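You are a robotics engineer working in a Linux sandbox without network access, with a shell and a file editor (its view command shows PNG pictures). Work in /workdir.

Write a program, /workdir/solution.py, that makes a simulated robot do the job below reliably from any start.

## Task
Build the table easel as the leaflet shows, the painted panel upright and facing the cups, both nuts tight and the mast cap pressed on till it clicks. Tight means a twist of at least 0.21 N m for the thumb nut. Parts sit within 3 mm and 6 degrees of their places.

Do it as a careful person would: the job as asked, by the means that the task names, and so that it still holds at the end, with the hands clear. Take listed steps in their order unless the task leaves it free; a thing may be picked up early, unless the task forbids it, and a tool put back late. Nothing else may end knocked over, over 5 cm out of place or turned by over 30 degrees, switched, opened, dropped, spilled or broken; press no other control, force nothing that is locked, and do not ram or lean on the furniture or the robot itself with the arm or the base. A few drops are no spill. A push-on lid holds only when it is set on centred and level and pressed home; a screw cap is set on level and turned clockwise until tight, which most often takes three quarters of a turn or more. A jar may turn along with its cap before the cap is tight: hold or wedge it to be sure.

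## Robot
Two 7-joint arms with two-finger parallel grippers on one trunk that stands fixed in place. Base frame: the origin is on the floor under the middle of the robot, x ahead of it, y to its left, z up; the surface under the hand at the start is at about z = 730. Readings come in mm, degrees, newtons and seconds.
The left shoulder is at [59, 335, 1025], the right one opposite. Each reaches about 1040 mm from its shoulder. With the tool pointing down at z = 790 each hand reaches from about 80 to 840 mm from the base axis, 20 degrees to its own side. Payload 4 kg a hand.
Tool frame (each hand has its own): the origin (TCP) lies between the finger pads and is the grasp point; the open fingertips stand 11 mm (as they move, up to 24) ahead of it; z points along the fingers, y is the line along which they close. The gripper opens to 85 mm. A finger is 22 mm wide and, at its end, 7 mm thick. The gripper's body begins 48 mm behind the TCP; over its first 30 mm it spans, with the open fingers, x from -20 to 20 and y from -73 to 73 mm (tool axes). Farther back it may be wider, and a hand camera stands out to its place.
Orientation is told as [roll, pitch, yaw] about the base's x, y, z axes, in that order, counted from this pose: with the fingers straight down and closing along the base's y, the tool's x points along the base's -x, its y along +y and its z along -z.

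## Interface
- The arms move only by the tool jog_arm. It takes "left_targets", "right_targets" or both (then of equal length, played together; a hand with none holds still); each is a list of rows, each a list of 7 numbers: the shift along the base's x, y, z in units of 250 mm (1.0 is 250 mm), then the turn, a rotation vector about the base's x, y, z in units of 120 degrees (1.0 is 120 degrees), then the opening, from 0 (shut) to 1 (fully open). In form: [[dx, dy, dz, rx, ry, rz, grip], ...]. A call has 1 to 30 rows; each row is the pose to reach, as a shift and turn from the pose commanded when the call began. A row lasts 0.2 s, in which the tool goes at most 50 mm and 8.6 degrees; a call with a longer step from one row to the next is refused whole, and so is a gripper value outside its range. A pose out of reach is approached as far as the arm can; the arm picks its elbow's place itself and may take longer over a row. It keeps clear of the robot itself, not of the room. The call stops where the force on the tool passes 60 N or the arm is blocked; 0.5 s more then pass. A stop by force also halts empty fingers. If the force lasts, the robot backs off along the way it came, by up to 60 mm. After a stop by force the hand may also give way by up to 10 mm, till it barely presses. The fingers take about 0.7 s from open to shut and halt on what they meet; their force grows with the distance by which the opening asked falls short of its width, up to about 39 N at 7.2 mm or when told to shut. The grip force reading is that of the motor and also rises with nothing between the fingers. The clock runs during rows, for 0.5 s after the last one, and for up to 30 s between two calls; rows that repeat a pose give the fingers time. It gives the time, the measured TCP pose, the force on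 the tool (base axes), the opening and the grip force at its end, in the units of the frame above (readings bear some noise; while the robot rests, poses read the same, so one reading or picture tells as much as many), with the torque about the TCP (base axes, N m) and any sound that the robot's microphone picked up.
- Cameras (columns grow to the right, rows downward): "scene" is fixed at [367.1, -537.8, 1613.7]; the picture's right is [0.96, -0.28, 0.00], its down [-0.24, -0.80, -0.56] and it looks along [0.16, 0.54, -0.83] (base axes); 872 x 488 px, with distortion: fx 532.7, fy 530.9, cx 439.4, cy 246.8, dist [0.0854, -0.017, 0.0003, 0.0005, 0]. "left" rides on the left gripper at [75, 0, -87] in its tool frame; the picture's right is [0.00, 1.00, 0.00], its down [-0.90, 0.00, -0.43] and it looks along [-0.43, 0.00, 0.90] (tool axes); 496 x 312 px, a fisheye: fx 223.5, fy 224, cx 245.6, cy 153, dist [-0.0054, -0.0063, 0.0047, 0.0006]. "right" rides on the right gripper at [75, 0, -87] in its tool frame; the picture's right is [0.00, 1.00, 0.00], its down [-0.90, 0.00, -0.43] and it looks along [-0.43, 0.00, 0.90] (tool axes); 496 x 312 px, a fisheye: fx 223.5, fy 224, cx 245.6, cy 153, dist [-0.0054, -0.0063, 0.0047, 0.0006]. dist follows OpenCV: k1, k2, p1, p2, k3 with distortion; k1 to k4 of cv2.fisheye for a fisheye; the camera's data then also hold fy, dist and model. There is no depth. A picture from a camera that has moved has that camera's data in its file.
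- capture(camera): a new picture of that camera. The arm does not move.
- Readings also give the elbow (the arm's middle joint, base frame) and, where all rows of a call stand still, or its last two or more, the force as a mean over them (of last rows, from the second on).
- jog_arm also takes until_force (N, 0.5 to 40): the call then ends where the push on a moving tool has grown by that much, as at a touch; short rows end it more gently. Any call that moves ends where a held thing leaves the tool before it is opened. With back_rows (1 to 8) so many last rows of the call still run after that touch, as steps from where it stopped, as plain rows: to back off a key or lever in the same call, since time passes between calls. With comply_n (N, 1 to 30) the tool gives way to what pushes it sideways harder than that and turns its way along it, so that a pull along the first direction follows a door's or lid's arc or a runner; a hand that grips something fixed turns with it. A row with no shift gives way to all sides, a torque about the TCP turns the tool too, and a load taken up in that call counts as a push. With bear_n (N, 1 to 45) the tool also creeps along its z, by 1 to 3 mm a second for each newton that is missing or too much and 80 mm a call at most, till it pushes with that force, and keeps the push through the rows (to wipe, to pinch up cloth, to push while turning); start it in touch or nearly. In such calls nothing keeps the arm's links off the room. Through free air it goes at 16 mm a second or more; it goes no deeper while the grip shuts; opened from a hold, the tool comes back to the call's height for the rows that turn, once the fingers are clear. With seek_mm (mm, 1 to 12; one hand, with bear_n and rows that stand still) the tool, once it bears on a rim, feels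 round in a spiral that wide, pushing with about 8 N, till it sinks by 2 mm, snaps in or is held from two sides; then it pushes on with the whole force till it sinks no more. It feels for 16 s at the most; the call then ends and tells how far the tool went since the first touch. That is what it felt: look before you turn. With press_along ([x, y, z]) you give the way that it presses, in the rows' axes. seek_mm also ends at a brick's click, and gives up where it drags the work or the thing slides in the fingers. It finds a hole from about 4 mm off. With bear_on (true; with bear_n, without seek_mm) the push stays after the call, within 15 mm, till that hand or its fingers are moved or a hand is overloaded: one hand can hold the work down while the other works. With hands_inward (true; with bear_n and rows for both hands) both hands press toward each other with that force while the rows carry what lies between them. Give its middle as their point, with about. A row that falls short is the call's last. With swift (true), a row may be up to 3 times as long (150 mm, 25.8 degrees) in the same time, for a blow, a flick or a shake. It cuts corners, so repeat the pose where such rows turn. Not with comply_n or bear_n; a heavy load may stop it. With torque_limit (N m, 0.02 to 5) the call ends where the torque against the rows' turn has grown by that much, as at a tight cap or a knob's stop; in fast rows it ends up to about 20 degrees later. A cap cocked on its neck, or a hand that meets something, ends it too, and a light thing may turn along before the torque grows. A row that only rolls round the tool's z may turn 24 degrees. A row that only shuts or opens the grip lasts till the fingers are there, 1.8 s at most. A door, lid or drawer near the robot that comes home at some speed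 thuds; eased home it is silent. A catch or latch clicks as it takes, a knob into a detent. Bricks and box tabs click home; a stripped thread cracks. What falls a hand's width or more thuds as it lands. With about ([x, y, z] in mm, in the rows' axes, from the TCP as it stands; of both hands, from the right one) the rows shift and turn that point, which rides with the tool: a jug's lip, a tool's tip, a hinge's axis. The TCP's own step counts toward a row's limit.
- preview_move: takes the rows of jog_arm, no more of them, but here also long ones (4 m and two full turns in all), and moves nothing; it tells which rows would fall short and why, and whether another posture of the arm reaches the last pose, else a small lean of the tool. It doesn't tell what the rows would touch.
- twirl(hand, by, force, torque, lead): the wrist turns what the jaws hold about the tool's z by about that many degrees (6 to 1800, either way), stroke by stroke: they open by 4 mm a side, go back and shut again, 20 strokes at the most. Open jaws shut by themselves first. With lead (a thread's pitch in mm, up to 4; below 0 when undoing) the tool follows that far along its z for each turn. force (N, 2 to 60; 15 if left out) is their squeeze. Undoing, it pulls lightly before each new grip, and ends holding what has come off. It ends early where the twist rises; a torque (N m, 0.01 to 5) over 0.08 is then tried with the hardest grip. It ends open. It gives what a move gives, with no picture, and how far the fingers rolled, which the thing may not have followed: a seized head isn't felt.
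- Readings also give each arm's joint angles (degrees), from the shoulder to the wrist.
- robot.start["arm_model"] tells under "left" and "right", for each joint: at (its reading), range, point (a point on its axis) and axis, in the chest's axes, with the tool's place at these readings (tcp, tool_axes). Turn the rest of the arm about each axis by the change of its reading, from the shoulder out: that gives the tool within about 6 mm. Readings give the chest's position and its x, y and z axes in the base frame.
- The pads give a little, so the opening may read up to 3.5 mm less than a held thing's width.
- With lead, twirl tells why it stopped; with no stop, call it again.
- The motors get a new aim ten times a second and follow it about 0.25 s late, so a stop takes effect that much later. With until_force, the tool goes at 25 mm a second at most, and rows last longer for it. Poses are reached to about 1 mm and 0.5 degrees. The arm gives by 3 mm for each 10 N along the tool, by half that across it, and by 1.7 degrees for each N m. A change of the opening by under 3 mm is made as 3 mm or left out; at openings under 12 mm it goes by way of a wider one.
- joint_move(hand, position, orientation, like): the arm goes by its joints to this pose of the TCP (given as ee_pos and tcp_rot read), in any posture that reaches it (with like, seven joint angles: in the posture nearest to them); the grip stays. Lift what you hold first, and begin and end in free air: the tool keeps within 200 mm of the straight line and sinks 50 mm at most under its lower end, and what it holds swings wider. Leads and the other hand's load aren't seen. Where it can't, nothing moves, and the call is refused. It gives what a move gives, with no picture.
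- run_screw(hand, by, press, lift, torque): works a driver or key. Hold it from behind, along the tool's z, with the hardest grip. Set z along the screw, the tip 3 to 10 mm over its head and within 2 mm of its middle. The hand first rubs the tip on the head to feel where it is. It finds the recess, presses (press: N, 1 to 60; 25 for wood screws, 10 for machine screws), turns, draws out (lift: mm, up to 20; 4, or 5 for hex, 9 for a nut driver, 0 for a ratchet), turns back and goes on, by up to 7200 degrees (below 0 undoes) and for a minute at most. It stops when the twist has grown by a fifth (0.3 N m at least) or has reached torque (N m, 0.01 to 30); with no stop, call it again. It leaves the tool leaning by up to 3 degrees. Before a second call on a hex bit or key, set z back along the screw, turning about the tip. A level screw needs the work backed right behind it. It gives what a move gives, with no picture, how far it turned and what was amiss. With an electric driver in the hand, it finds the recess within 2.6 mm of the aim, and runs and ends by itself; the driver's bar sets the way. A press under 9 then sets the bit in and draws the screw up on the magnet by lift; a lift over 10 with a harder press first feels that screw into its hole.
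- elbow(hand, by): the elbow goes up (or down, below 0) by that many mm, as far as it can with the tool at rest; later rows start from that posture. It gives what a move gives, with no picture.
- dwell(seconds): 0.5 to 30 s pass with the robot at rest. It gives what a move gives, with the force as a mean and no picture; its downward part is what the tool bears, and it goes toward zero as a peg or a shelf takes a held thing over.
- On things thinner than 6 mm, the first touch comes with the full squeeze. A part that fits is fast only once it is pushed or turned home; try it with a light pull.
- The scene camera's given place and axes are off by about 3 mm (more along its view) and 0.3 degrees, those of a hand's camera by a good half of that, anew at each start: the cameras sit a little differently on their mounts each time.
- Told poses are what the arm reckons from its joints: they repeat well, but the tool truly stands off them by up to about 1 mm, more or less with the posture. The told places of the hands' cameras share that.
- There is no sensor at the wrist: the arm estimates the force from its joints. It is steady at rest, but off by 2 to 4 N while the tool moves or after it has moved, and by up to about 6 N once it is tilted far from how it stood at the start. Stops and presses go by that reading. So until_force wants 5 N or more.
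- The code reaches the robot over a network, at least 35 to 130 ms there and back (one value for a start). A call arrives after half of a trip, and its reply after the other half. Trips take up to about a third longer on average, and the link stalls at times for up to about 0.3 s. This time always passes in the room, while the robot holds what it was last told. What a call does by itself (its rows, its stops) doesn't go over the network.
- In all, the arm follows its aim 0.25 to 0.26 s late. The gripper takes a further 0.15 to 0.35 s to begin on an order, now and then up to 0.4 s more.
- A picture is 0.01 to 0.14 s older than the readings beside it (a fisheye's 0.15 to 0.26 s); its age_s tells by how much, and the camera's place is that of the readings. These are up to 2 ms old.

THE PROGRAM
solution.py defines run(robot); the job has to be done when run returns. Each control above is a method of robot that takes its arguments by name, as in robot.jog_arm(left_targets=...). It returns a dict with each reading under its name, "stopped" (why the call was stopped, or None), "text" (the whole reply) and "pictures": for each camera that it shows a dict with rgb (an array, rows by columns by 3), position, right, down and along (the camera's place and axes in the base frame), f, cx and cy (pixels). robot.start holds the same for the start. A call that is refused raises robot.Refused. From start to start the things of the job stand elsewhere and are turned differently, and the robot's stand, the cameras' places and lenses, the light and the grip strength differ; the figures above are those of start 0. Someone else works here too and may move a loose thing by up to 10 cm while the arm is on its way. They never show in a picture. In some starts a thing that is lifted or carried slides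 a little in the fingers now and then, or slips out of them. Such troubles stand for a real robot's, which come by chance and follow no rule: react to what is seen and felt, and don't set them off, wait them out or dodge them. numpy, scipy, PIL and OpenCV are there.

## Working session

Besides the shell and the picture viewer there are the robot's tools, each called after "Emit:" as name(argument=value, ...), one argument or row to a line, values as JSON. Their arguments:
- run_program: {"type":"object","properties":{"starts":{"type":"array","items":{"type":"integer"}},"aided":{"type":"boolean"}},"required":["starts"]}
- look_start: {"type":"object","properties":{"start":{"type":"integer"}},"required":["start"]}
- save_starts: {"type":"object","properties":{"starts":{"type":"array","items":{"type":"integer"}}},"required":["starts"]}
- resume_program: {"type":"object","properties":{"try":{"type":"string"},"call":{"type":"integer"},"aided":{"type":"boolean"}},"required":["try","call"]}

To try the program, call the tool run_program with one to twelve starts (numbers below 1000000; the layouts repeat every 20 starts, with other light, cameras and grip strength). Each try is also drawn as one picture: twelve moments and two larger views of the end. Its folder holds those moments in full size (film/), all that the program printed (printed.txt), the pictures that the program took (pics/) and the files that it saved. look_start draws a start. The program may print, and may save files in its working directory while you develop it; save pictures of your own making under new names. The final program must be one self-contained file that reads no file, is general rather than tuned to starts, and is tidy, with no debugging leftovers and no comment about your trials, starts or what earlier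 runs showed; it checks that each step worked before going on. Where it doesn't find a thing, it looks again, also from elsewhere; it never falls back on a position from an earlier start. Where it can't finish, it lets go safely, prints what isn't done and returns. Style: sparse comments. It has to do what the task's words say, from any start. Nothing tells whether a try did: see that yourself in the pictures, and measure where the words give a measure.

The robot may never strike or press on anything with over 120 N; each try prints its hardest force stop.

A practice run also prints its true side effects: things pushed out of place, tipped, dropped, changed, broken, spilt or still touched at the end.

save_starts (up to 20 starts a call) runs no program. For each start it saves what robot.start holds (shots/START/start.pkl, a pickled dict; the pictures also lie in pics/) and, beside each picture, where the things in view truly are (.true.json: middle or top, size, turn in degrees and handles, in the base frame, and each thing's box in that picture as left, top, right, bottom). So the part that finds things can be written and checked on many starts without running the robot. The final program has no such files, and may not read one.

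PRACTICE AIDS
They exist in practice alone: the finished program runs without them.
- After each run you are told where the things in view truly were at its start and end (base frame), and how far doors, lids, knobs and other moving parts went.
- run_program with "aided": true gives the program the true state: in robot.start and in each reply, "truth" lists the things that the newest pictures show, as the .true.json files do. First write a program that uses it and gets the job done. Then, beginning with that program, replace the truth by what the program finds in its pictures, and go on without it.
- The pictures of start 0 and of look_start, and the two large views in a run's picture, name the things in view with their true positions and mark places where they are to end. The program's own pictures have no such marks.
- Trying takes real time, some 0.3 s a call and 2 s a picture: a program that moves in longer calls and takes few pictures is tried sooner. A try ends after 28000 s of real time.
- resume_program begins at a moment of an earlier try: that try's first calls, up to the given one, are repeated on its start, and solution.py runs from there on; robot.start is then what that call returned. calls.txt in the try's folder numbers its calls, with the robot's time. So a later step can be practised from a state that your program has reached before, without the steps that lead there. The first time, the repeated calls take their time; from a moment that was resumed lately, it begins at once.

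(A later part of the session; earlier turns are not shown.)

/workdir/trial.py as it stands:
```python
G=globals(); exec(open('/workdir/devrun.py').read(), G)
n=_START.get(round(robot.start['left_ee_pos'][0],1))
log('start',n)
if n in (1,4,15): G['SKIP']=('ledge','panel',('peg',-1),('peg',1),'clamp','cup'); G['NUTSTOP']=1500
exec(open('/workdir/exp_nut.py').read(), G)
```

```bash
cd /workdir && cat src/h_rig.py
```

```text
# ---------------------------------------------------------------- moving and looking

# The table stands in a corner: the arms keep within this distance to the left of the mat's middle.
WALL = 662.


class Astray(Exception):
    """A thing is not where it was believed to be."""


class Blocked(Failed):
    """An arm was held up on its way."""


class Rig:
    """The robot and what it knows of the table."""

    def __init__(self, robot):
        self.robot = robot
        self.arms = [Arm(robot.start, name) for name in ('left', 'right')]
        self.things, self.fitted, self.views, self.faults = [], {}, [], []
        self.mat = self.base = None
        self.heard = ''
        self.reply = robot.start  # dev

    def read(self, reply):
        for arm in self.arms:
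            arm.read(reply)
            if arm.thing:
                arm.thing.T = arm.at @ arm.hold
        self.heard += str(reply.get('heard') or '')
        self.reply = reply  # dev
        if reply.get('heard'): log('   heard', reply['heard'])  # dev

    def jog(self, paths, touching=False, **options):
        """Plays each arm's poses. Returns why the robot stopped, if it did."""
        count = max(map(len, paths.values())) + 1
        paths = {arm: list(path) + [path[-1]] * (count - len(path)) for arm, path in paths.items()}
        size = 20 if any(gap(arm.aim, T)[1] > 80 for arm, path in paths.items() for T in path) else 30
        for first in range(0, count, size):
            pieces = {arm: path[first:first + size] for arm, path in paths.items()}
            targets = {f'{arm.name}_targets': rows_for(arm, piece) for arm, piece in pieces.items()}
            reply = self.robot.jog_arm(**targets, **options)
            self.read(reply)
            stopped = reply['stopped'] or ('out of reach' if 'out of reach' in reply['text'] else '')
            if stopped and 'as was asked' not in stopped: log('   STOP', stopped[:150], [l for l in reply['text'].split('\n') if 'reach' in l])  # dev
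            for arm, piece in pieces.items():
                if not stopped:
                    arm.aim = piece[-1]
                elif "row's line" in stopped:
                    line = chain([arm.aim, *piece], .2, 1.)
                    arm.aim = min(line, key=lambda T: np.hypot(*gap(T, arm.at)))
                else:
                    arm.aim = arm.at
                if 'left the tool' in stopped and arm.thing:
                    raise Astray
            if stopped:
                return stopped
        if not touching:
            for arm in paths:
                # The joints stick a little, so the commanded pose is learnt from many readings.
                miss = offset(arm.at, arm.aim, np.zeros(3))
                if norm(miss[:3]) > 1.2 or norm(miss[3:]) > .6: log('   miss', miss)  # dev
                arm.aim = nudged(arm.aim, miss * (.2 if norm(miss[:3]) < 1.5 and norm(miss[3:]) < .8 else 1), arm.aim[:3, 3])
        return ''

    def move(self, arm, *goals, touching=False):
        if self.jog({arm: chain([arm.aim, *goals])}, touching):
            raise Blocked(f'the {arm.name} arm was held up')

    def feel(self, arm, goal, force=7., step=4.):
        """A straight move that ends at a touch. Tells whether it met something."""
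        return bool(self.jog({arm: between(arm.aim, goal, step)}, True, until_force=force))

    def jaws(self, arm, width):
        arm.grip = width
        self.jog({arm: [arm.aim]}, True)

    def room(self, arm, *without):
        """What an arm has to keep clear of. For no arm in particular, the other one does not count."""
        things = [t for t in self.things if t not in without and not (arm and t is arm.thing)]
        wall = Solids.of([box(1500, (WALL, WALL + 500), (0, 1500), pose(self.mat.middle))])
        return Room(things, [wall] + [a.bulk() for a in self.arms if arm and a is not arm])

    def balls(self, arm):
        if arm.thing:
            return np.vstack([hand_balls(round(arm.opening)), load_balls(arm.thing, arm.hold)])
        return hand_balls(round(max(arm.opening, arm.grip)))

    def travel(self, arm, goal, then=()):
        """Takes the hand to a pose, around what is in the way, if it can go on from there. Tells whether it went."""
        room, balls = self.room(arm), self.balls(arm)
        path, q = arm.route(arm.q, arm.aim, goal, balls, room, then)
        for y, yaw in itertools.product((200, 420), (60, 200)):
            if path is None:
                middle = pose([460, y * arm.side, 1100], rot(Z * yaw * arm.side) @ DOWN)
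                first, q = arm.route(arm.q, arm.aim, middle, balls, room)
                more, q = arm.route(q, middle, goal, balls, room, then) if first else (None, None)
                path = more and first + more
        if path is None:
            return False
        q = arm.follow(arm.q, path)[-1]  # dev
        said = self.robot.preview_move(**{f'{arm.name}_targets': rows_for(arm, spread(np.array(path), 30))})['text']  # dev
        began = self.reply['t']  # dev
        stopped = self.jog({arm: path})
        if stopped or np.abs(q - arm.q).max() > .2 or 'row' in said or self.reply['t'] - began > .3 * len(path) + 2: log('   travel', arm.name, len(path), '%.1fs' % (self.reply['t'] - began), np.degrees(q).round(), np.degrees(arm.q).round(), said[:200])  # dev
        if stopped and stopped != 'out of reach':
            raise Blocked(f'the {arm.name} arm was held up')
        return not stopped

    def park(self, arm, afresh=False):
        if gap(arm.aim, arm.rest)[0] > 20 and not self.travel(arm, arm.rest):
            high = np.r_[arm.aim[:2, 3], max(arm.aim[2, 3], arm.rest[2, 3])]
            if not any(self.travel(arm, arm.within_reach(pose(high, R @ arm.aim[:3, :3]))) for R in (swing(arm.aim[:3, 2], -Z), LEVEL)):
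                self.jog({arm: between(arm.aim, arm.within_reach(pose(high, arm.aim[:3, :3])))})
        if afresh or gap(arm.aim, arm.rest)[0] > 20 or not arm.at_ease(arm.q):
            began, q = self.reply['t'], arm.q  # dev
            angles = Rotation.from_matrix(arm.rest[:3, :3] @ DOWN).as_euler('xyz', degrees=True)
            self.read(self.robot.joint_move(hand=arm.name, position=arm.rest[:3, 3].tolist(), orientation=angles.tolist(),
                                            like=np.degrees(arm.home).tolist()))
            arm.aim = arm.rest
            log('   unwound', arm.name, np.degrees(q).round(), np.degrees(arm.q).round(), '%.1fs' % (self.reply['t'] - began), gap(arm.at, arm.aim))  # dev

    def reach(self, arm, goal, then=()):
        if not self.travel(arm, goal, then):
            self.park(arm, True)
            if not self.travel(arm, goal, then) and not self.travel(arm, goal):
                raise Failed(f'the {arm.name} arm found no way')

    def unwind(self):
        """Rests an arm whose elbow or wrist has drifted into an awkward posture."""
        for arm in self.arms:
            if not arm.at_ease(arm.route(arm.q, arm.aim, arm.rest, self.balls(arm), self.room(arm))[1]):
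                self.park(arm)

    def use(self, arm):
        self.park(self.arms[arm is self.arms[0]])

    def look(self, arm):
        reply = self.robot.capture(camera=arm.name)
        view = View(reply['pictures'][arm.name], arm.at, arm.opening, arm.mount)
        view.number = self.shots = getattr(self, 'shots', -1) + 1  # dev
        view.truth = reply.get('truth')  # dev
        view.before = dict(things=[(t.kind, t.T) for t in self.things], fitted={k: self.things.index(t) for k, t in self.fitted.items() if t in self.things}, hand=arm.name, held=arm.thing and self.things.index(arm.thing), seat=arm.seat, width=arm.plan and arm.plan.grip.width)  # dev
        self.views.append(view)
        return view

    def vantage(self, target, distance, unlike=(), arms=None):
        """Takes a picture of a point from a clear spot, unlike the given views. None if there is no such spot."""
        leans = [np.zeros(3)] + [n * a for a in (20, 40, 55) for n in circle(10)]
        turns = [rot(lean) @ rot(Z * yaw) @ DOWN for lean in leans for yaw in range(0, 360, 30)]
        sight = rot(Y * -12) @ Z
        tools = np.array([pose(target - R @ (EYE + sight * distance), R) for R in turns])
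        eyes = target - tools[:, :3, :3] @ sight * distance
        alike = sum(20 * ramp(unit(eyes - target) @ unit(v.T[:3, 3] - target), .75, .97) for v in unlike)
        others = [t for t in self.things if not t.shape.solids.distance(place(inv(t.T), [target])).min() < 8]
        spots = []
        for arm in arms or self.arms:
            away = np.array([np.dot(gap(arm.aim, T), (.01, .04)) for T in tools])
            spots += [(cost, arm, T, eye) for cost, T, eye in zip(strain(arm, tools) + away + alike, tools, eyes) if cost < np.inf]
        tries = 12
        for _, arm, tool, eye in sorted(spots, key=lambda s: s[0]):
            points = target + np.vstack([circle(6) * 15, Z * 5])
            if not any(t.shape.hides(place(inv(t.T), eye), place(inv(t.T), points)).sum() > 1 for t in others if t.kind != 'mat'):
                if self.room(None, arm.thing).admits(self.balls(arm), [tool], 25):
                    self.use(arm)
                    if self.travel(arm, tool):
                        return self.look(arm)
                    tries -= 1
                    if not tries:
                        break

    # ------------------------------------------------------------ taking stock

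    def find_mat(self):
        self.views = [View(self.robot.start['pictures'][a.name], a.at, a.opening, a.mount) for a in self.arms]
        for x in (400, 500, None):
            self.mat = landmark(Chart(self.views, (150, 950), (-650, 750), [], 5.), 'mat', [], np.arange(-8, 9, 2.))
            if self.mat:
                self.things.append(self.mat)
                return
            if x:
                self.jog({a: between(a.aim, pose([x, 230 * a.side, 1120], DOWN)) for a in self.arms})
                for arm in self.arms:
                    self.look(arm)
        raise Failed('the mat was not found')

    def chart(self, views, cell=3., back=330):
        x, y = self.mat.middle[:2]
        return Chart(views, (x - 270, x + back), (y - 550, y + 570), self.things, cell)

    def tune(self):
        calibrate(self.things, self.views, [FLAT if t.kind in LANDMARKS else doubt(3., .5) for t in self.things], (5, 3, 2, 1.5))

    def survey(self):
        self.find_mat()
        for arm in self.arms:
            arm.mount.patch = place(self.mat.T, grid((-160, 160), (-425, 425), 14, 0.).reshape(-1, 3))
        for x, height, pitch, y in [(-100, 255, 15, y) for y in (0, 160, 320)] + [(0, 270, -5, y) for y in (320, 160, 0)]:
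            R = rot(Y * pitch) @ DOWN
            tools = [pose(place(self.mat.T, [x, y + first, height]) - R @ EYE, R) for first in (75, -405)]
            self.jog({arm: between(arm.aim, arm.within_reach(T)) for arm, T in zip(self.arms, tools)})
            for arm in self.arms:
                self.look(arm)
        self.tune()
        self.base = landmark(self.chart(self.views, 5.), 'base', self.things, np.arange(-45, 46, 3.))
        if not self.base:
            raise Failed('the base was not found')
        self.things.append(self.base)
        chart = self.chart(self.views, 4., 450)
        self.things += filter(None, [landmark(chart, 'leaflet', self.things, np.arange(-40, 41, 2.))])
        self.things += search(chart, 'panel', 1, self.things)
        self.tune()
        self.take_stock(self.views)
        self.things += search(self.chart(self.views), 'block', 1, self.things)
        self.tune()
        for fallen in (False, True):
            for spots in ([(200, -300), (200, 0), (200, 300)], [(-80, -460), (-200, 0), (-80, 480)]):
                if self.missing():
                    for x, y in spots:
                        self.vantage(place(self.mat.T, [x, y, 0]), 250, self.views[-6:] if fallen else ())
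                    self.take_stock(self.views, fallen)
        for thing in list(self.things):
            self.things += fixtures(thing, self.mat)

    def missing(self):
        counts = {kind: n - sum(t.kind == kind for t in self.things) for kind, n in KIT.items()}
        return {kind: n for kind, n in counts.items() if n > 0}

    def take_stock(self, views, fallen=False):
        chart = self.chart(views)
        for kind, count in self.missing().items():
            self.things += search(chart, kind, count, self.things, fallen)

    def inspect(self, thing, count):
        """Fits a thing's pose to new close pictures from several sides."""
        views = []
        for _ in range(count):
            views += filter(None, [self.vantage(thing.middle, 130 + thing.shape.radius, views)])
            if views and merit(thing, views[-1:], self.things) < .2:
                raise Astray
        thing.views = views + best_views(thing, thing.views, self.things, 2)
        polish(thing, thing.views, self.things, thing.fallen)
        self.note('inspect', views, [thing])  # dev

    def recover(self, thing):
        """Finds a thing again that has been moved or has fallen."""
        self.things.remove(thing)
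        last = thing.middle * [1, 1, 0] + Z * MAT
        everywhere = [place(self.mat.T, [x, y, 0]) for x, y in ((-120, 300), (150, 350), (150, 0), (150, -350), (-120, -300), (-150, 0))]
        views = []
        for spots in ([last, last], [last], sorted(everywhere, key=lambda p: norm(p - last))[:3], everywhere):
            for spot in spots:
                views += filter(None, [self.vantage(spot, 260, views[-2:])])
            near = Chart(views, last[0] + np.array([-220, 220]), last[1] + np.array([-220, 220]), self.things)
            for found in search(near if len(spots) < 3 else self.chart(views), thing.kind, 1, self.things, thing.fallen):
                thing.T, thing.views = found.T, views
                self.things.append(thing)
                self.note('recover', views, [thing])  # dev
                return
        raise Failed(f'the {thing.kind} was lost')

    def note(self, tag, views, things, *more):  # dev
        import pickle  # dev
        said = []  # dev
        for t in things:  # dev
            truth = [q for v in views for q in (getattr(v, 'truth', None) or []) if t.kind in q['name'] and not (t.kind in ('mast', 'panel') and q['name'].endswith(('cap', 'clamp')))]  # dev
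            near = min(truth, key=lambda q: norm(t.middle - q['centre'])) if truth else None  # dev
            said.append('%s m%.2f' % (t.kind, merit(t, views[-1:], self.things)) + (' e%s t%d/%d' % ((t.middle - near['centre']).round(1), round(angle(t.T[:3, 2], Z)), near['tilt']) if near else ''))  # dev
        log('%.0f' % self.reply['t'], tag, '#%s' % [getattr(v, 'number', -1) for v in views], *said, *more)  # dev
        with open('notes.pkl', 'ab') as f:  # dev
            for v in views: pickle.dump(dict(tag=tag, n=getattr(v, 'number', -1), png=cv2.imencode('.png', v.rgb)[1], cam=(v.focal, v.centre, v.bend, v.told, v.mount.error, v.grey), tool=v.tool, width=v.width, truth=getattr(v, 'truth', None), before=getattr(v, 'before', None), things=[(t.kind, t.T, t in things) for t in self.things]), f)  # dev


def rows_for(arm, poses):
    rows, last = [], np.zeros(3)
    for T in poses:
        turn = rotvec(T[:3, :3] @ arm.aim[:3, :3].T)
        last = min(turn, turn - 360 * unit(turn), key=lambda r: norm(r - last))
        rows.append(np.r_[(T[:3, 3] - arm.aim[:3, 3]) / 250, last / 120, arm.grip / 85].tolist())
    return rows


def fixtures(thing, mat):
    """The holders in which the kit's small parts and the panel come."""
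    floor = thing.T[:3, 3] * [1, 1, 0] + Z * MAT
    if thing.kind == 'washer' and thing.T[2, 3] > MAT + 4:
        return [Thing('bar', pose(floor, mat.T[:3, :3]))]
    if thing.kind == 'peg':
        along = unit(thing.T[:3, 2] * [1, 1, 0])
        return [Thing('cradle', pose(floor + along * 18, swing(X, along)))]
    if thing.kind == 'panel':
        return [Thing('feet', pose(floor, swing(Y, thing.T[:3, 1] * [1, 1, 0])))]
    return []
```

```bash
cd /workdir && sed -n 1,340p src/i_job.py
```

```text
# ---------------------------------------------------------------- building

# The leaflet's steps: a part, and on which side of the easel it goes.
STEPS = [(kind, side) for kind, sides in (
    ('upright', SIDES), ('peg', SIDES), ('ledge', [0]), ('rail', [0]), ('washer', SIDES), ('nut', SIDES), ('mast', [0]),
    ('peg', [0]), ('panel', [0]), ('clamp', [0]), ('cap', [0]), ('cup', SIDES)) for side in sides]
SEARCH = [np.zeros(3)] + [n * r for r, k in ((.7, 4), (1.4, 6), (2.2, 9)) for n in circle(k)[np.argsort(np.arange(k) % 3, kind='stable')]]
PECKS = (0, .6, -.6, 1.2, -1.2, .3, -.3, .9, -.9, 1.7, -1.7)
# The thread's pitch, the height of a tight nut on its post, and more turning than it takes to get there.
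PITCH, SEAT, RUN = 1.2, 172., 2900.
# Sharp square fits go in corner first: the corner, the tilt, where it starts beside its place and how far past that it is drawn.
CORNERS = {
    'ledge': ((-10.5, 0, 0), (0, -10, 0), (-1.5, 2.5, 0), (2, 0, 0)),
    'mast': ((-4.2, 7.7, -21), (-10, -14, 0), (2, -2.5, 0), (-2.5, 1.2, 0)),
    'clamp': ((-7.5, 11.5, 0), (-8, -10, 0), (-1.5, 1.5, 0), (2.5, -1.2, 0)),
}
# How deep that corner is when the tilted part rests on the rim.
DIPS = {'ledge': 3.7, 'mast': 1.8, 'clamp': 2.3}


class Misfit(Exception):
    """A part does not go in, or its place is not to be seen."""


class Site:
    """Where a part first meets its place (entry), where it is let go (handed), where it ends, and what guides it.

    Over the last `lead` mm before its entry it is already between other parts.
    """

    def __init__(self, kind, entry, final, guides, lead=0., rest=0.):
        self.kind, self.entry, self.final, self.guides, self.lead = kind, entry, final, guides, lead
        self.way = unit(final[:3, 3] - entry[:3, 3])
        self.handed = shifted(final, -self.way * rest)
        self.corner, self.tilt, self.aside, self.past = np.array(CORNERS.get(kind, np.zeros((4, 3)))) @ entry[:3, :3].T
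        self.track = [self.before(lead + (12 if rest else 22)), self.before(3), self.before(-16 if kind == 'ledge' else -4), self.handed]
        if kind == 'panel':
            self.track.insert(0, shifted(self.track[0], entry[:3, 0] * -45))

    def before(self, distance, aside=0.):
        # The ledge keeps what tilt its play allows, which spares the arm's reach.
        tilts = ((-100, -85, -16, -10, -5, -3), (0, .25, .25, .4, .7, 1)) if self.kind == 'ledge' else ((-3.5, -2), (0, 1))
        T = turned(self.entry, self.tilt * np.interp(distance, *tilts), self.entry[:3, 3] + self.corner)
        return shifted(T, aside - self.way * distance)

    def depth(self, T):
        """How far a part's leading corner has gone in."""
        return self.way @ (place(T, self.corner @ self.entry[:3, :3]) - self.entry[:3, 3] - self.corner)

    def short(self, thing):
        """How far a held part still has to go."""
        return self.way @ (self.handed[:3, 3] - thing.T[:3, 3])


class Builder(Rig):
    def site(self, kind, side):
        def on(thing, at, depth, R=LEVEL, **more):
            final = thing.T @ pose(at, R)
            return Site(kind, final @ pose(Z * depth), final, [thing], **more)

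        def across(height):
            a, b = (place(post.T, Z * height) for post in posts)
            return pose((a + b) / 2, swing(Y, (b - a) * [1, 1, 0]))

        posts = [self.fitted.get(('upright', s)) for s in SIDES]
        post, ledge, rail, mast = (self.fitted.get(key) for key in (('upright', side), ('ledge', 0), ('rail', 0), ('mast', 0)))
        if kind == 'upright':
            return on(self.base, (0, side * POST, 0), 20)
        if kind == 'peg':
            return on(post, (-10, 0, 32), -30, LYING) if side else on(rail, (13, 0, 13.2), -30, LYING.T, rest=14)
        if kind == 'ledge':
            return Site(kind, across(146), across(35.5), posts, 38)
        if kind == 'rail':
            return Site(kind, across(184), across(146), posts)
        if kind in ('washer', 'nut'):
            return Site(kind, *[pose(place(post.T, Z * z)) for z in (184, 171 if kind == 'washer' else 179)], [post])
        if kind == 'mast':
            return on(rail, (0, 0, 22), 21)
        if kind == 'panel':
            return on(ledge, (-21.5, 0, 10), 10, lead=10)
        if kind == 'clamp':
            return on(mast, (0, 0, 28), 28, lead=9)
        if kind == 'cap':
            return on(mast, (0, 0, 56), 9)
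        return on(self.base, (-80, side * 36, -8), 8)

    def loose(self, kind):
        return [t for t in self.things if t.kind == kind and t not in self.fitted.values()]

    # ------------------------------------------------------------ keeping track

    def follow_easel(self, views, guides=()):
        """Brings the easel, and then the parts that are to guide the next one, in line with the pictures. False if it is not there."""
        parts = [self.base, *self.fitted.values()]
        poses, level = [part.T for part in parts], shifted(self.base.T, Z * (MAT + 26 - self.base.T[2, 3]))
        update(self.base, views, self.things, doubt((.7, .7, .3), (.01, .01, .2)), doubt((4., 4., .3), (.01, .01, 2.)), level, parts[1:])
        if not self.shown(parts, views[-1:]):
            for part, T in zip(parts, poses):
                part.T = T
            return False
        for thing in guides:
            R, step = thing.T[:3, :3], next((k for k, t in self.fitted.items() if t is thing), None)
            if thing.kind == 'upright':
                foot = R @ (-Z * 10 - thing.shape.middle)
                update(thing, views, self.things, doubt((.4, .4, .15), (.3, .3, 1.), R, foot),
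                       doubt((.6, .6, .15), (1.2, 1.2, 1.5), R, foot), self.site(*step).final)
            elif step:
                update(thing, views, self.things, doubt((.8, .8, .25), (.25, .25, .4)), doubt((2.5, 2.5, .4), (.7, .7, 1.)))
        return True

    def shown(self, things, views):
        """False if the pictures should show the things well and do not."""
        shown, due = sum(support(thing, views, self.things) for thing in things)
        log('   shown', things[0].kind, round(shown), round(due)) if shown < .45 * due else None  # dev
        return shown > .36 * due - 12

    def review(self):
        """Looks the easel over from two sides, and finds it again if it has been moved."""
        parts, views = [self.base, *self.fitted.values()], []
        for _ in range(2):
            views += filter(None, [self.vantage(place(self.base.T, [-30, 0, 60]), 300, views)])
        if views and not self.follow_easel(views, parts[1:]):
            others = [t for t in self.things if t not in parts]
            x, y, _ = self.base.middle
            found = landmark(Chart(views, (x - 260, x + 260), (y - 300, y + 300), others, 5.), 'base', others, np.arange(-60, 61, 3.))
            change = found.T @ inv(self.base.T) if found else np.eye(4)
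            for part in parts:
                part.T = squared(change @ part.T)
            self.follow_easel(views, parts[1:])
        self.note('review', views, parts)  # dev
        return views

    def follow_load(self, arm, view, slide=3.):
        """Measures how the part sits in the fingers."""
        thing, R = arm.thing, arm.at[:3, :3]
        pinch = place(arm.at, Z * (tip(arm.plan.grip.width) - 6))
        # The hand's own camera cannot tell how a peg or a washer tilts.
        tilt = 1. if thing.kind in ('peg', 'washer') else 7.
        near = doubt((.5, .2, .5), (.3, .6, .3), R, pinch - thing.middle)
        far = doubt((slide, .2, slide), (.4, tilt, .5), R, pinch - thing.middle)
        jumps = [turned(thing.T, R[:, 1] * a, pinch) for a in (-18, -8, 8, 18) if tilt > 1]
        jumps += [shifted(thing.T, R @ n * 5) for n in (X, -X, Z, -Z) if slide > 1 and thing.kind != 'washer']
        slipped = update(thing, [view], self.things, near, far, arm.at @ arm.seat, jumps=jumps)
        arm.hold = inv(arm.at) @ thing.T
        if slipped:
            arm.seat = arm.hold

    # ------------------------------------------------------------ taking and letting go

    def confirm(self, thing, view):
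        """Makes sure that a thing is still there, and measures its place once more."""
        seen, others = Thing(thing.kind, thing.T), [t for t in self.things if t is not thing]
        tilt = .3 if levelled(thing, others) else 2.
        update(seen, [view], others, doubt((1., 1., .4), (tilt, tilt, 1.5)), doubt((4., 4., .4), (tilt, tilt, 6.)))
        if support(seen, [view], others)[1] > 40 and merit(seen, [view], others) < .33:
            self.note('not there', [view], [thing])  # dev
            raise Astray
        was = thing.T  # dev
        thing.T = seen.T
        self.note('take', [view], [thing], offset(thing.T, was, thing.shape.middle).round(1))  # dev

    def take(self, thing, way):
        arm, grip = way.arm, way.grip
        self.use(arm)
        arm.grip = way.gapes[0]
        tool = thing.T @ way.taken
        self.reach(arm, backed(tool), [tool, lifted(arm, thing, tool)])
        self.confirm(thing, self.look(arm))
        tool = thing.T @ way.taken
        self.move(arm, backed(tool, 22))
        if self.feel(arm, tool) and gap(arm.at, tool)[0] > 2.5:
            log('   blocked', gap(arm.at, tool), arm.force)  # dev
            self.move(arm, backed(tool))
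            raise Astray
        self.jaws(arm, grip.width - 4 if thing.kind == 'cup' else 0)
        log('   grip', arm.opening, grip.width, offset(arm.at, tool, np.zeros(3)))  # dev
        if not -4 < arm.opening - grip.width < 2.5:
            self.jaws(arm, way.gapes[0])
            self.move(arm, backed(tool))
            raise Astray
        # The fingers centre a part and square it up, but leave it as it was along the pads.
        miss = offset(inv(tool) @ arm.at, np.eye(4), np.zeros(3)) * [1, 0, 1, 0, 1, 0]
        arm.thing, arm.plan, arm.hold = thing, way, inv(way.given @ pose(miss[:3], rot(miss[3:])))
        arm.seat, arm.source = arm.hold, arm.at @ arm.hold
        self.move(arm, lifted(arm, thing, arm.aim))

    def let_go(self, arm, then=None):
        thing, arm.thing = arm.thing, None
        thing.views = []
        self.jaws(arm, arm.plan.gapes[1])
        if then:
            then(arm, thing)
        self.jog({arm: between(arm.aim, withdrawn(arm, arm.aim))})

    def escape(self, arm):
        """Opens the hand and backs it out into free air."""
        room, arm.thing = self.room(arm), None
        self.jaws(arm, arm.plan.gapes[1])
        out = -arm.aim[:3, 2]
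        ways = [out, unit(out + Z), Z, unit(Z - X), -X]
        way = next((w for w in ways if room.admits(self.balls(arm), [shifted(arm.aim, w * d) for d in (15, 30, 50)], -1)), out)
        self.feel(arm, arm.within_reach(shifted(arm.aim, way * 50), REACH, 262), 15, 8)

    def set_down(self, arm, final):
        thing = arm.thing
        self.reach(arm, shifted(final, Z * 35) @ inv(arm.hold), [final @ inv(arm.hold)])
        view = self.look(arm)
        self.follow_load(arm, view)
        self.note('stage', [view], [thing])  # dev
        self.bring(arm, shifted(final, Z * 8))
        self.feel(arm, shifted(final, -Z * .5) @ inv(arm.hold), 6, 2)
        thing.T = final
        self.let_go(arm)

    def put_back(self, arm):
        arm.plan.gapes = arm.plan.gapes[::-1]
        self.set_down(arm, arm.source)

    def stages(self, thing):
        """Poses on free spots of the mat in which a part may be easier to take, the likelier ones first."""
        spots = place(self.mat.T, grid((-135, 136), (-390, 391), 15, 0.).reshape(-1, 3))
        spots = spots[place(inv(self.base.T), spots)[:, 0] < 0]
        solids = Solids.join(t.shape.bulk.moved(t.T) for t in self.things if t not in (thing, self.mat))
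        free = np.minimum(solids.distance(spots + Z * 5).min(1), solids.distance(spots + Z * 100).min(1) - 40)
        spots, free = spots[free > 25], free[free > 25]
        spots = spots[np.argsort(np.abs(spots[:, 1]) / 4 + np.abs(spots[:, 0] - 480) / 3 - np.minimum(free, 70) * 3)]
        rests = [usual_rest(thing.kind)]
        if thing.T[2, :3] @ rests[0][2] < .6:
            rests += [LYING] if thing.kind in ROUND else [rot((X if thing.kind == 'clamp' else Y) * s * 90) for s in SIDES]
        hull, options = spread(thing.shape.hull, 60), []
        for (n, rest), yaw in itertools.product(enumerate(rests), (0, 90, 180, 270)):
            R, chosen = rot(Z * yaw) @ rest, []
            for spot in spots if yaw == 0 or thing.kind not in ROUND or n else ():
                if len(chosen) < 5 and all(norm(spot - p) > 80 for p in chosen):
                    T = pose(spot - R @ thing.shape.middle * [1, 1, 0] - Z * (thing.shape.hull @ R[2]).min(), R)
                    if solids.distance(place(T, hull)).min() > 8:
                        options.append((3 * n + len(chosen), T))
                        chosen.append(spot)
        return [T for _, T in sorted(options, key=lambda option: option[0])]

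    def restage(self, thing, track=None):
        """Puts a part down elsewhere, or another way up, so that it can be taken for its place."""
        room = self.room(None, thing)
        for final in self.stages(thing) if thing.kind != 'panel' else ():
            halfway = final[2, :3] @ usual_rest(thing.kind)[2] < .9
            way = plan(self.arms, room, thing, [shifted(final, Z * 35), final], 12)
            if way and (halfway or not track or plan(self.arms, room, Thing(thing.kind, final), track, 12)):
                break
        else:
            raise Failed(f'there is no way to take the {thing.kind}')
        log('restage', thing.kind, describe(way, thing.T, final))  # dev
        self.take(thing, way)
        self.set_down(way.arm, final)
        thing.fallen |= thing.kind == 'peg'
        self.inspect(thing, 1)
        return True

    # ------------------------------------------------------------ putting together

    def bring(self, arm, T, touching=False):
        self.move(arm, T @ inv(arm.hold), touching=touching)

    def sight(self, arm, step, views):
        """Measures the held part and its place, with a new picture and the earlier ones that still hold."""
        views.append(self.look(arm))
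        old, hold = self.site(*step), arm.hold  # dev
        self.follow_load(arm, views[-1])
        if not self.follow_easel(views, self.site(*step).guides):
            self.note('no easel', views[-1:], [self.base])  # dev
            raise Misfit
        site = self.site(*step)  # dev
        self.note('sight', views[-1:], [arm.thing] + site.guides, 'hold', offset(arm.hold, hold, np.zeros(3)).round(1), 'site', offset(site.entry, old.entry, np.zeros(3)).round(1))  # dev
        return self.site(*step)

    def approach(self, arm, step):
        """Carries the held part to just before its place, looking past it on the way."""
        site, views = self.site(*step), []
        tool, *then = site.track @ inv(arm.hold)
        past = shifted(tool, X * -55 if step[0] == 'ledge' else (tool[:3, 0] @ site.way * site.way - tool[:3, 0]) * 35)
        clear = self.room(arm).admits(self.balls(arm), [past] + between(past, tool, 10), 3)
        if step[0] in ('peg', 'panel') or not clear or arm.stretch(past) > REACH or not self.travel(arm, past, [tool, *then]):
            self.reach(arm, tool, then)
        site = self.sight(arm, step, views)
        if step[0] == 'panel':
            self.bring(arm, shifted(site.track[1], site.entry[:3, 0] * 2))
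            site = self.sight(arm, step, views)
            self.feel(arm, shifted(site.before(4), site.entry[:3, 0] * 2) @ inv(arm.hold))
            return site
        self.move(arm, site.track[0] @ inv(arm.hold), site.before(site.lead + 9) @ inv(arm.hold))
        site = self.sight(arm, step, views)
        if site.lead:
            self.feel(arm, site.before(4) @ inv(arm.hold))
        return site

    def insert(self, arm, step):
        """Brings the held part into its place. Where it catches, it is drawn back and tried a little to the side."""
        kind, site = step[0], self.approach(arm, step)
        for attempt, aside in enumerate(SEARCH[:5] if kind in (*CORNERS, 'peg') else SEARCH):
            aside = swing(Z, site.way) @ aside
            if kind == 'peg':
                self.bring(arm, site.before(3, 2 * aside))
                if all(self.probe(arm, site, depth, 2 * aside) for depth in (11, site.depth(site.handed) + 1)):
                    return
            elif kind in CORNERS:
                if self.angle_in(arm, step, aside) and self.slide_home(arm, self.site(*step), 0.):
                    return
            else:
                bias = site.entry[:3, 0] * -1.2 * (kind == 'panel')
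                self.bring(arm, site.before(3, aside + bias))
                caught = self.feel(arm, site.before(-3, aside + bias) @ inv(arm.hold), 7, 1.5)
                log('   caught %.1f' % site.depth(arm.thing.T), arm.force) if caught else None  # dev
                if (not caught or site.short(arm.thing) < 5.5) and self.slide_home(arm, site, aside):
                    return
            self.draw_out(arm, site)
            if attempt % 3 == 1 or kind in (*CORNERS, 'peg'):
                site = self.sight(arm, step, [])
        raise Misfit

    def slide_home(self, arm, site, aside):
        thing, length = arm.thing, site.depth(site.handed)
        depths = np.r_[np.arange(site.depth(arm.aim @ arm.hold) + 4, length - 2, 5), length - .5, length + 1]
        stopped = self.jog({arm: [site.before(-d, aside) @ inv(arm.hold) for d in depths]}, True, until_force=7)
        off = thing.T[:3, 3] - site.final[:3, 3] + site.way * site.short(thing)  # dev
        log('   home', bool(stopped), 'left %.1f' % site.short(thing), 'off', off.round(1), arm.force, arm.moment)  # dev
        return site.short(thing) < (5.5 if thing.kind == 'cap' else 2.5)

    def draw_out(self, arm, site):
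        depths = np.r_[np.arange(site.depth(arm.thing.T) - 3, -3, -6), -4]
        self.jog({arm: chain([arm.aim] + [site.before(-d) @ inv(arm.hold) for d in depths], 48, 4)}, True)

    def retreat(self, arm, step):
        """Draws the held part back the way it came."""
        site = self.site(*step)
        for T in site.track[-3::-1]:
            if site.depth(T) < site.depth(arm.thing.T):
                self.feel(arm, T @ inv(arm.hold), 15, 5)

    def yielded(self, site, view, most):
```

```bash
cd /workdir && sed -n 341,670p src/i_job.py
```

```text
        """How far a peg's hole has given way, by a picture."""
        guide = site.guides[0] if site.guides[0].kind == 'rail' else self.base
        others = [t for t in self.things if t is not guide]
        fits = [Thing(guide.kind, shifted(guide.T, site.way * d)) for d in np.arange(-1, most + 2, 2)]
        for fit in fits:
            refine(fit, [view], others, (5, 3, 2, 1.5), doubt((1.5, 1.5, .4), (.5, 1.5, 1.), self.base.T[:3, :3], site.entry[:3, 3] - guide.middle))
        best = max(fits, key=lambda fit: np.dot(support(fit, [view], others), (1, -.3)))
        return site.way @ ((best.T @ inv(guide.T) @ site.entry)[:3, 3] - site.entry[:3, 3])

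    def probe(self, arm, site, depth, aside):
        """Pushes a peg so far into its hole. The loose easel yields before much is felt, so a picture has to tell if it went."""
        before = arm.force  # dev
        stopped = self.feel(arm, site.before(-depth, aside) @ inv(arm.hold), 6, 2)
        view = self.look(arm)
        gone = site.depth(arm.thing.T) - self.yielded(site, view, min(depth, 14))
        self.note('probe', [view], [arm.thing, *site.guides], stopped, 'depth %.1f of %.1f/%.1f' % (gone, site.depth(arm.thing.T), depth), arm.force - before)  # dev
        return gone > depth - (7 if site.guides[0].kind == 'rail' else 4)

    def peck(self, arm, site, tilted):
        """Sets the tilted ledge down at other and other places along it, till both posts drop into its holes. Gives that shift."""
        top, centre, shift = site.depth(arm.thing.T), 0., site.aside
        for second in (False, True):
            for y in PECKS[second:]:
                depth, start, shift = site.depth(arm.thing.T) - 1.3, shift, site.entry[:3, :3] @ [-1.5, centre + y, 0]
                self.jog({arm: [tilted(depth, start)] * 2 + [tilted(depth, shift)]}, True)
                self.feel(arm, tilted(top + 7, shift), 5, 1.)
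                top, sunk = min(top, site.depth(arm.thing.T)), site.depth(arm.thing.T) - top
                log('   peck %.1f %.1f sunk %.1f' % (centre + y, (arm.thing.T[:3, 3] - site.entry[:3, 3]) @ site.entry[:3, 1], sunk), arm.force, arm.moment)  # dev
                if sunk > 2.5:
                    return shift
                # One post is in and now leans along with the ledge.
                if sunk > 1 and not second:
                    centre += y
                    break

    def angle_in(self, arm, step, aside):
        """Dips a corner past the rim, draws it against the walls and straightens the part. Tells whether it is in."""
        site, thing = self.site(*step), arm.thing

        def tool(depth, shift):
            return site.before(-depth, aside + shift) @ inv(arm.hold)

        def tilted(depth, shift):
            return shifted(tool(0, shift), site.way * depth)

        def creep(*poses, **options):
            return self.jog({arm: chain([arm.aim, *poses], 1.5, 2)}, True, **options)

        self.move(arm, tool(-4, site.aside))
        self.move(arm, tool(-2, site.aside))
        stopped = self.feel(arm, tilted(6, site.aside), 5, .7)
        log('   landed', stopped, '%.1f' % site.depth(thing.T), '%.1f' % site.depth(arm.aim @ arm.hold), arm.force, arm.moment)  # dev
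        shift = self.peck(arm, site, tilted) if thing.kind == 'ledge' else site.aside
        if shift is None:
            return False
        past = site.past + site.entry[:3, 1] * (site.entry[:3, 1] @ shift) * (thing.kind == 'ledge')
        arm.hold = inv(arm.at) @ shifted(thing.T, site.way * (DIPS[thing.kind] - site.depth(thing.T)))
        depth = DIPS[thing.kind] - .8
        creep(tilted(depth, shift), tilted(depth, past))
        log('   drawn %.1f' % site.depth(thing.T), arm.force, arm.moment)  # dev
        if thing.kind == 'ledge':
            stopped = creep(tool(5, past), tool(12, past - site.past * .7), until_force=7)
        else:
            stopped = creep(shifted(tool(3.5, past), site.way * (depth - 3)), tool(7, past / 2), until_force=7)
        view = self.look(arm)
        self.follow_load(arm, view, .5 if thing.kind == 'ledge' else 3.)
        ends = [site.depth(shifted(thing.T, thing.T[:3, 1] * s * POST * (thing.kind == 'ledge'))) for s in SIDES]
        self.note('angled', [view], [thing], bool(stopped), np.array(ends), arm.force, arm.moment)  # dev
        if min(ends) > (7 if thing.kind == 'ledge' else 4):
            self.follow_easel([view])
            return True

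    def examined(self, thing):
        doubtful = thing.fallen or thing.kind in ('nut', 'cap', 'cup') or not levelled(thing, self.things)
        if doubtful and not thing.checked and thing.kind != 'panel':
            self.inspect(thing, 1 if thing.T[2, 2] > .98 and not thing.fallen else 2)
        thing.checked = True
        return thing

    def persist(self, action, choose):
        """Repeats an action till it tells that it is done, and finds the chosen part again if it goes astray."""
        for _ in range(8):
            thing = choose()
            try:
                self.unwind()
                if action(self.examined(thing)):
                    return
            except Astray:
                for arm in self.arms:
                    if arm.thing:
                        thing.fallen = True
                        self.escape(arm)
                self.recover(thing)
                thing.checked = False
            except Blocked:
                log('blocked')  # dev
                self.leave()
        raise Failed(f'the {thing.kind} could not be put in place')

    def fit(self, step):
        def choose():
            final, things = self.site(*step).final, self.loose(step[0])
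            if not things:
                raise Failed(f'no {step[0]} was found')
            return min(things, key=lambda t: norm(t.middle - final[:3, 3]) - 100 * (t.T[:3, 2] @ final[:3, 2]))

        def attempt(thing):
            track = self.site(*step).track
            way = plan(self.arms, self.room(None, thing), thing, track)
            if not way:
                self.restage(thing, track)
                return False
            log('plan', step, describe(way, thing.T, track[-1]))  # dev
            self.take(thing, way)
            self.heard = ''
            try:
                self.insert(way.arm, step)
            except Misfit:
                log('misfit')  # dev
                self.retreat(way.arm, step)
                self.put_back(way.arm)
                self.inspect(thing, 1)
                self.review()
                return False
            self.finish(way.arm, step)
            return True

        self.persist(attempt, choose)

    def finish(self, arm, step):
        thing, kind = arm.thing, step[0]
        if kind == 'nut':
            self.turn(arm, thing, 90)
        if kind == 'cap' and 'snap' not in self.heard:
            self.feel(arm, shifted(arm.aim, -Z * 7), 10, 1.5)
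            log('   pushed', self.site(*step).short(thing), arm.force)  # dev
        self.let_go(arm, self.shove if step == ('peg', 0) else None)
        thing.T = self.site(*step).final
        if kind == 'washer':
            thing.T = shifted(thing.T, -Z * 3)
        self.fitted[step] = thing
        view = self.look(arm)
        was = thing.T  # dev
        self.follow_easel([view], [thing])
        self.note('done', [view], [thing], offset(thing.T, was, thing.shape.middle).round(1))  # dev
        if not self.present(thing, view):
            del self.fitted[step]
            thing.fallen = True
            raise Astray
        if kind == 'nut':
            self.tighten(thing, self.fitted['upright', step[1]])
        if kind == 'cap' and 'snap' not in self.heard:
            self.press(thing)

    def present(self, thing, view):
        """Whether a picture, or one of two more from elsewhere, shows a fitted part in its place."""
        views = [view]
        while merit(thing, views[-1:], self.things) < .25:
            view = len(views) < 3 and self.vantage(thing.middle, 120 + thing.shape.radius, views)
            if not view:
                return len(views) < 2
            views.append(view)
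            self.follow_easel([view], [thing])
            self.note('again', [view], [thing])  # dev
        return True

    def shove(self, arm, peg):
        """Pushes the started rear peg home with the side of the shut fingers."""
        site, room = self.site('peg', 0), Room([peg])
        back = next(d for d in np.arange(0, 40, .5) if room.admits(hand_balls(3), [shifted(arm.aim, -site.way * d)], .5))
        touch = shifted(arm.aim, -site.way * back)
        self.move(arm, shifted(touch, -site.way * 3))
        self.jaws(arm, 3)
        stopped = self.feel(arm, shifted(touch, site.way * (site.way @ (site.final[:3, 3] - peg.T[:3, 3]) + 6)), 6, 2)
        log('   shoved', back, stopped, gap(touch, arm.at), arm.force)  # dev
        self.move(arm, shifted(arm.aim, -site.way * 10))

    def overhead(self, point, lean, yaws):
        """The arms, the nearer first, with tool axes that lean so far toward the shoulder over a point."""
        for arm in sorted(self.arms, key=lambda a: norm(a.shoulder - point)):
            inward = unit((arm.shoulder - point) * [1, 1, 0])
            axes = [rot(cross(Z, inward) * lean) @ swing(-X, inward) @ rot(Z * yaw) @ DOWN for yaw in yaws]
            if arm.stretch(pose(point + Z * 20, axes[0])) < REACH:
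                yield from ((arm, R) for R in axes)

    def press(self, cap):
        """Presses the cap home with the fingertips."""
        top = place(cap.T, Z * sum(cap.shape.dome))
        for arm, R in itertools.chain(*(self.overhead(top + Z * 15, lean, (0, 180)) for lean in range(0, 36, 7))):
            tool = pose(top - R[:, 2] * tip(3), R)
            self.use(arm)
            if self.travel(arm, shifted(tool, Z * 30), [tool]):
                break
        else:
            raise Failed('the cap is out of reach')
        self.jaws(arm, 3)
        for force in (15, 28, 40):
            self.move(arm, shifted(tool, Z * 10))
            self.feel(arm, shifted(tool, -Z * 20), force, 2.5)
            log('   pressed', arm.at[2, 3] - tool[2, 3], arm.force)  # dev
            if 'snap' in self.heard:
                break
        self.move(arm, arm.within_reach(shifted(tool, Z * 40)))
        self.note('pressed', [self.look(arm)], [cap])  # dev
        if 'snap' not in self.heard:
            self.faults.append('the cap has not clicked')

    # ------------------------------------------------------------ the nuts

    def stroke(self, arm, q, tool, nut, degrees, row=None):
        """The poses of a turn about the nut's axis, as far as the arm can follow them, and the last posture."""
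        upright = angle(tool[:3, 2], -Z) < 1
        row = row or (23. if upright else 8.)
        axis, about = (-tool[:3, 2], tool[:3, 3]) if upright else (Z, nut.middle)
        n = int(np.ceil(abs(degrees) / row))
        poses = [shifted(turned(tool, axis * a, about), Z * PITCH * a / 360) for a in np.arange(1, n + 1) * -degrees / n]
        room, balls = self.room(arm, nut), hand_balls(38)
        postures = arm.follow(q, list(itertools.takewhile(lambda T: arm.stretch(T) < REACH - 2 and room.admits(balls, [T]), poses)))
        postures = list(itertools.takewhile(lambda p: arm.slack(p) > min(7, arm.slack(q) - .5), postures))
        return poses[:len(postures)], postures[-1] if postures else q

    def turn(self, arm, nut, degrees, torque=.3, row=None):
        """Turns the held nut clockwise. Tells how far it went and whether it stopped at the torque."""
        poses = self.stroke(arm, arm.q, arm.aim, nut, degrees, row)[0]
        if not poses:
            return 0., False
        steps = [arm.aim] + poses
        before = arm.moment  # dev
        stopped = self.jog({arm: poses}, True, torque_limit=torque)
        k = min(range(len(steps)), key=lambda i: gap(steps[i], arm.at)[1])
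        went = k * gap(*steps[:2])[1]
        log('   turn %.0f of %.0f' % (went, len(poses) * gap(*steps[:2])[1]), bool(stopped), before, arm.moment, arm.force, arm.at[:3, 3], arm.opening)  # dev
        return went, bool(stopped)

    def wrench(self, nut):
        """The arm, its first pose and the length of the longest strokes with which it can turn a nut."""
        for lean, sweep in ((0, 300), (0, 200), (7, 160), (7, 120), (14, 120), (14, 90), (21, 90), (21, 60), (28, 60)):
            for arm, R in self.overhead(nut.middle, lean, (0, 180) if lean else range(0, 360, 20)):
                tool = turned(pose(place(nut.T, Z * 8.5) - R[:, 2] * (tip(27) - 4), R), Z * sweep / 2, nut.middle)
                q = arm.route(arm.q, arm.aim, backed(tool, 25), hand_balls(38), self.room(arm, nut), [tool])[1]
                if q is not None and len(self.stroke(arm, q, tool, nut, sweep)[0]) * (8 if lean else 23) >= sweep:
                    log('   wrench', arm.name, lean, sweep)  # dev
                    return arm, tool, sweep
        raise Failed('a nut is out of reach')

    def tighten(self, nut, post):
        """Runs a nut down stroke by stroke, and goes on till the hardest grip turns it no farther."""
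        self.use(min(self.arms, key=lambda a: norm(a.shoulder - nut.middle)))
        arm, first, sweep = self.wrench(nut)
        self.use(arm)
        arm.grip, total, stops = 38, 0., 0
        self.reach(arm, backed(first, 25))
        self.feel(arm, first)
        for _ in range(70):
            self.jaws(arm, 0)
            went, stopped = self.turn(arm, nut, sweep)
            total, stops = total + went, stops + 1 if stopped and went < 100 else 0
            sink = min(PITCH * went / 360, nut.T[2, 3] - post.T[2, 3] - SEAT)
            nut.T, first = shifted(nut.T, -Z * sink), shifted(first, -Z * sink)
            self.jaws(arm, 38)
            back = self.stroke(arm, arm.q, arm.aim, nut, -went)[0]
            self.jog({arm: [shifted(T, Z * (first[2, 3] - T[2, 3])) for T in back] + [first]})
            if total > RUN or stops > 1 and total > RUN / 2 or total > NUTSTOP:  # dev
                break  # dev
            if total > RUN or stops > 1 and total > RUN / 2:
                break
        nut.T = shifted(nut.T, Z * (post.T[2, 3] + SEAT - nut.T[2, 3]))
        self.snug(arm, nut, first, sweep)
        self.jog({arm: between(arm.aim, withdrawn(arm, arm.aim))})
        self.note('tight', [self.look(arm)], [nut], total)  # dev

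    def snug(self, arm, nut, first, sweep):
        pass

    def prepare(self):
        """Fetches the parts that would be hard to reach behind the finished easel."""
        for thing in list(self.things):
            x, y, _ = place(inv(self.base.T), thing.middle)
            if thing.kind in KIT and x > 40 and abs(y) < 190:
                with contextlib.suppress(Failed):
                    self.persist(self.restage, lambda: thing)

    def build(self):
        self.survey()
        for thing in self.things:
            thing.views = self.views
        self.note('survey', self.views[2:], [])  # dev
        self.views = []
        self.prepare()
        for step in STEPS:
            if step[0] in SKIP or step in SKIP: continue  # dev
            self.fit(step)
            self.views = []
        views = self.review()
        self.faults += [f'the {thing.kind} is not seen in its place' for thing in self.fitted.values() if not self.shown([thing], views)]

    def leave(self):
        """Puts down what is still held and takes the hands away."""
        for arm in self.arms if self.mat else ():
            for action in (self.put_back, self.escape):
                with contextlib.suppress(Failed, Astray, self.robot.Refused):
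                    if arm.thing:
                        action(arm)
            with contextlib.suppress(Failed, self.robot.Refused):
                self.park(arm)


def describe(way, start, final):  # dev
    def one(T): return '(z%s x%s s%.0f)' % (T[:3, 2].round(1), T[:3, 0].round(1), way.arm.stretch(T))  # dev
    return ' '.join([way.arm.name, 'w%g' % way.grip.width, str(way.grip.spot), 'c%.1f' % way.grip.cost, one(start @ way.taken), one(final @ way.given), str(way.gapes)])  # dev
# dev
# dev
SKIP, NUTSTOP = (), 1e9  # dev
def run(robot):
    exec(open('/workdir/trial.py').read(), globals(), dict(robot=robot))  # dev
    builder = Builder(robot)
    try:
        builder.build()
    except (Failed, robot.Refused) as reason:
        left = dict.fromkeys(kind for kind, side in STEPS if (kind, side) not in builder.fitted)
        builder.faults.append(f'{reason}; still to fit: {", ".join(left) or "nothing"}')
    builder.leave()
    log('END', builder.reply['t'], builder.faults)  # dev
    for fault in builder.faults:
        print('Not done:', fault)
```

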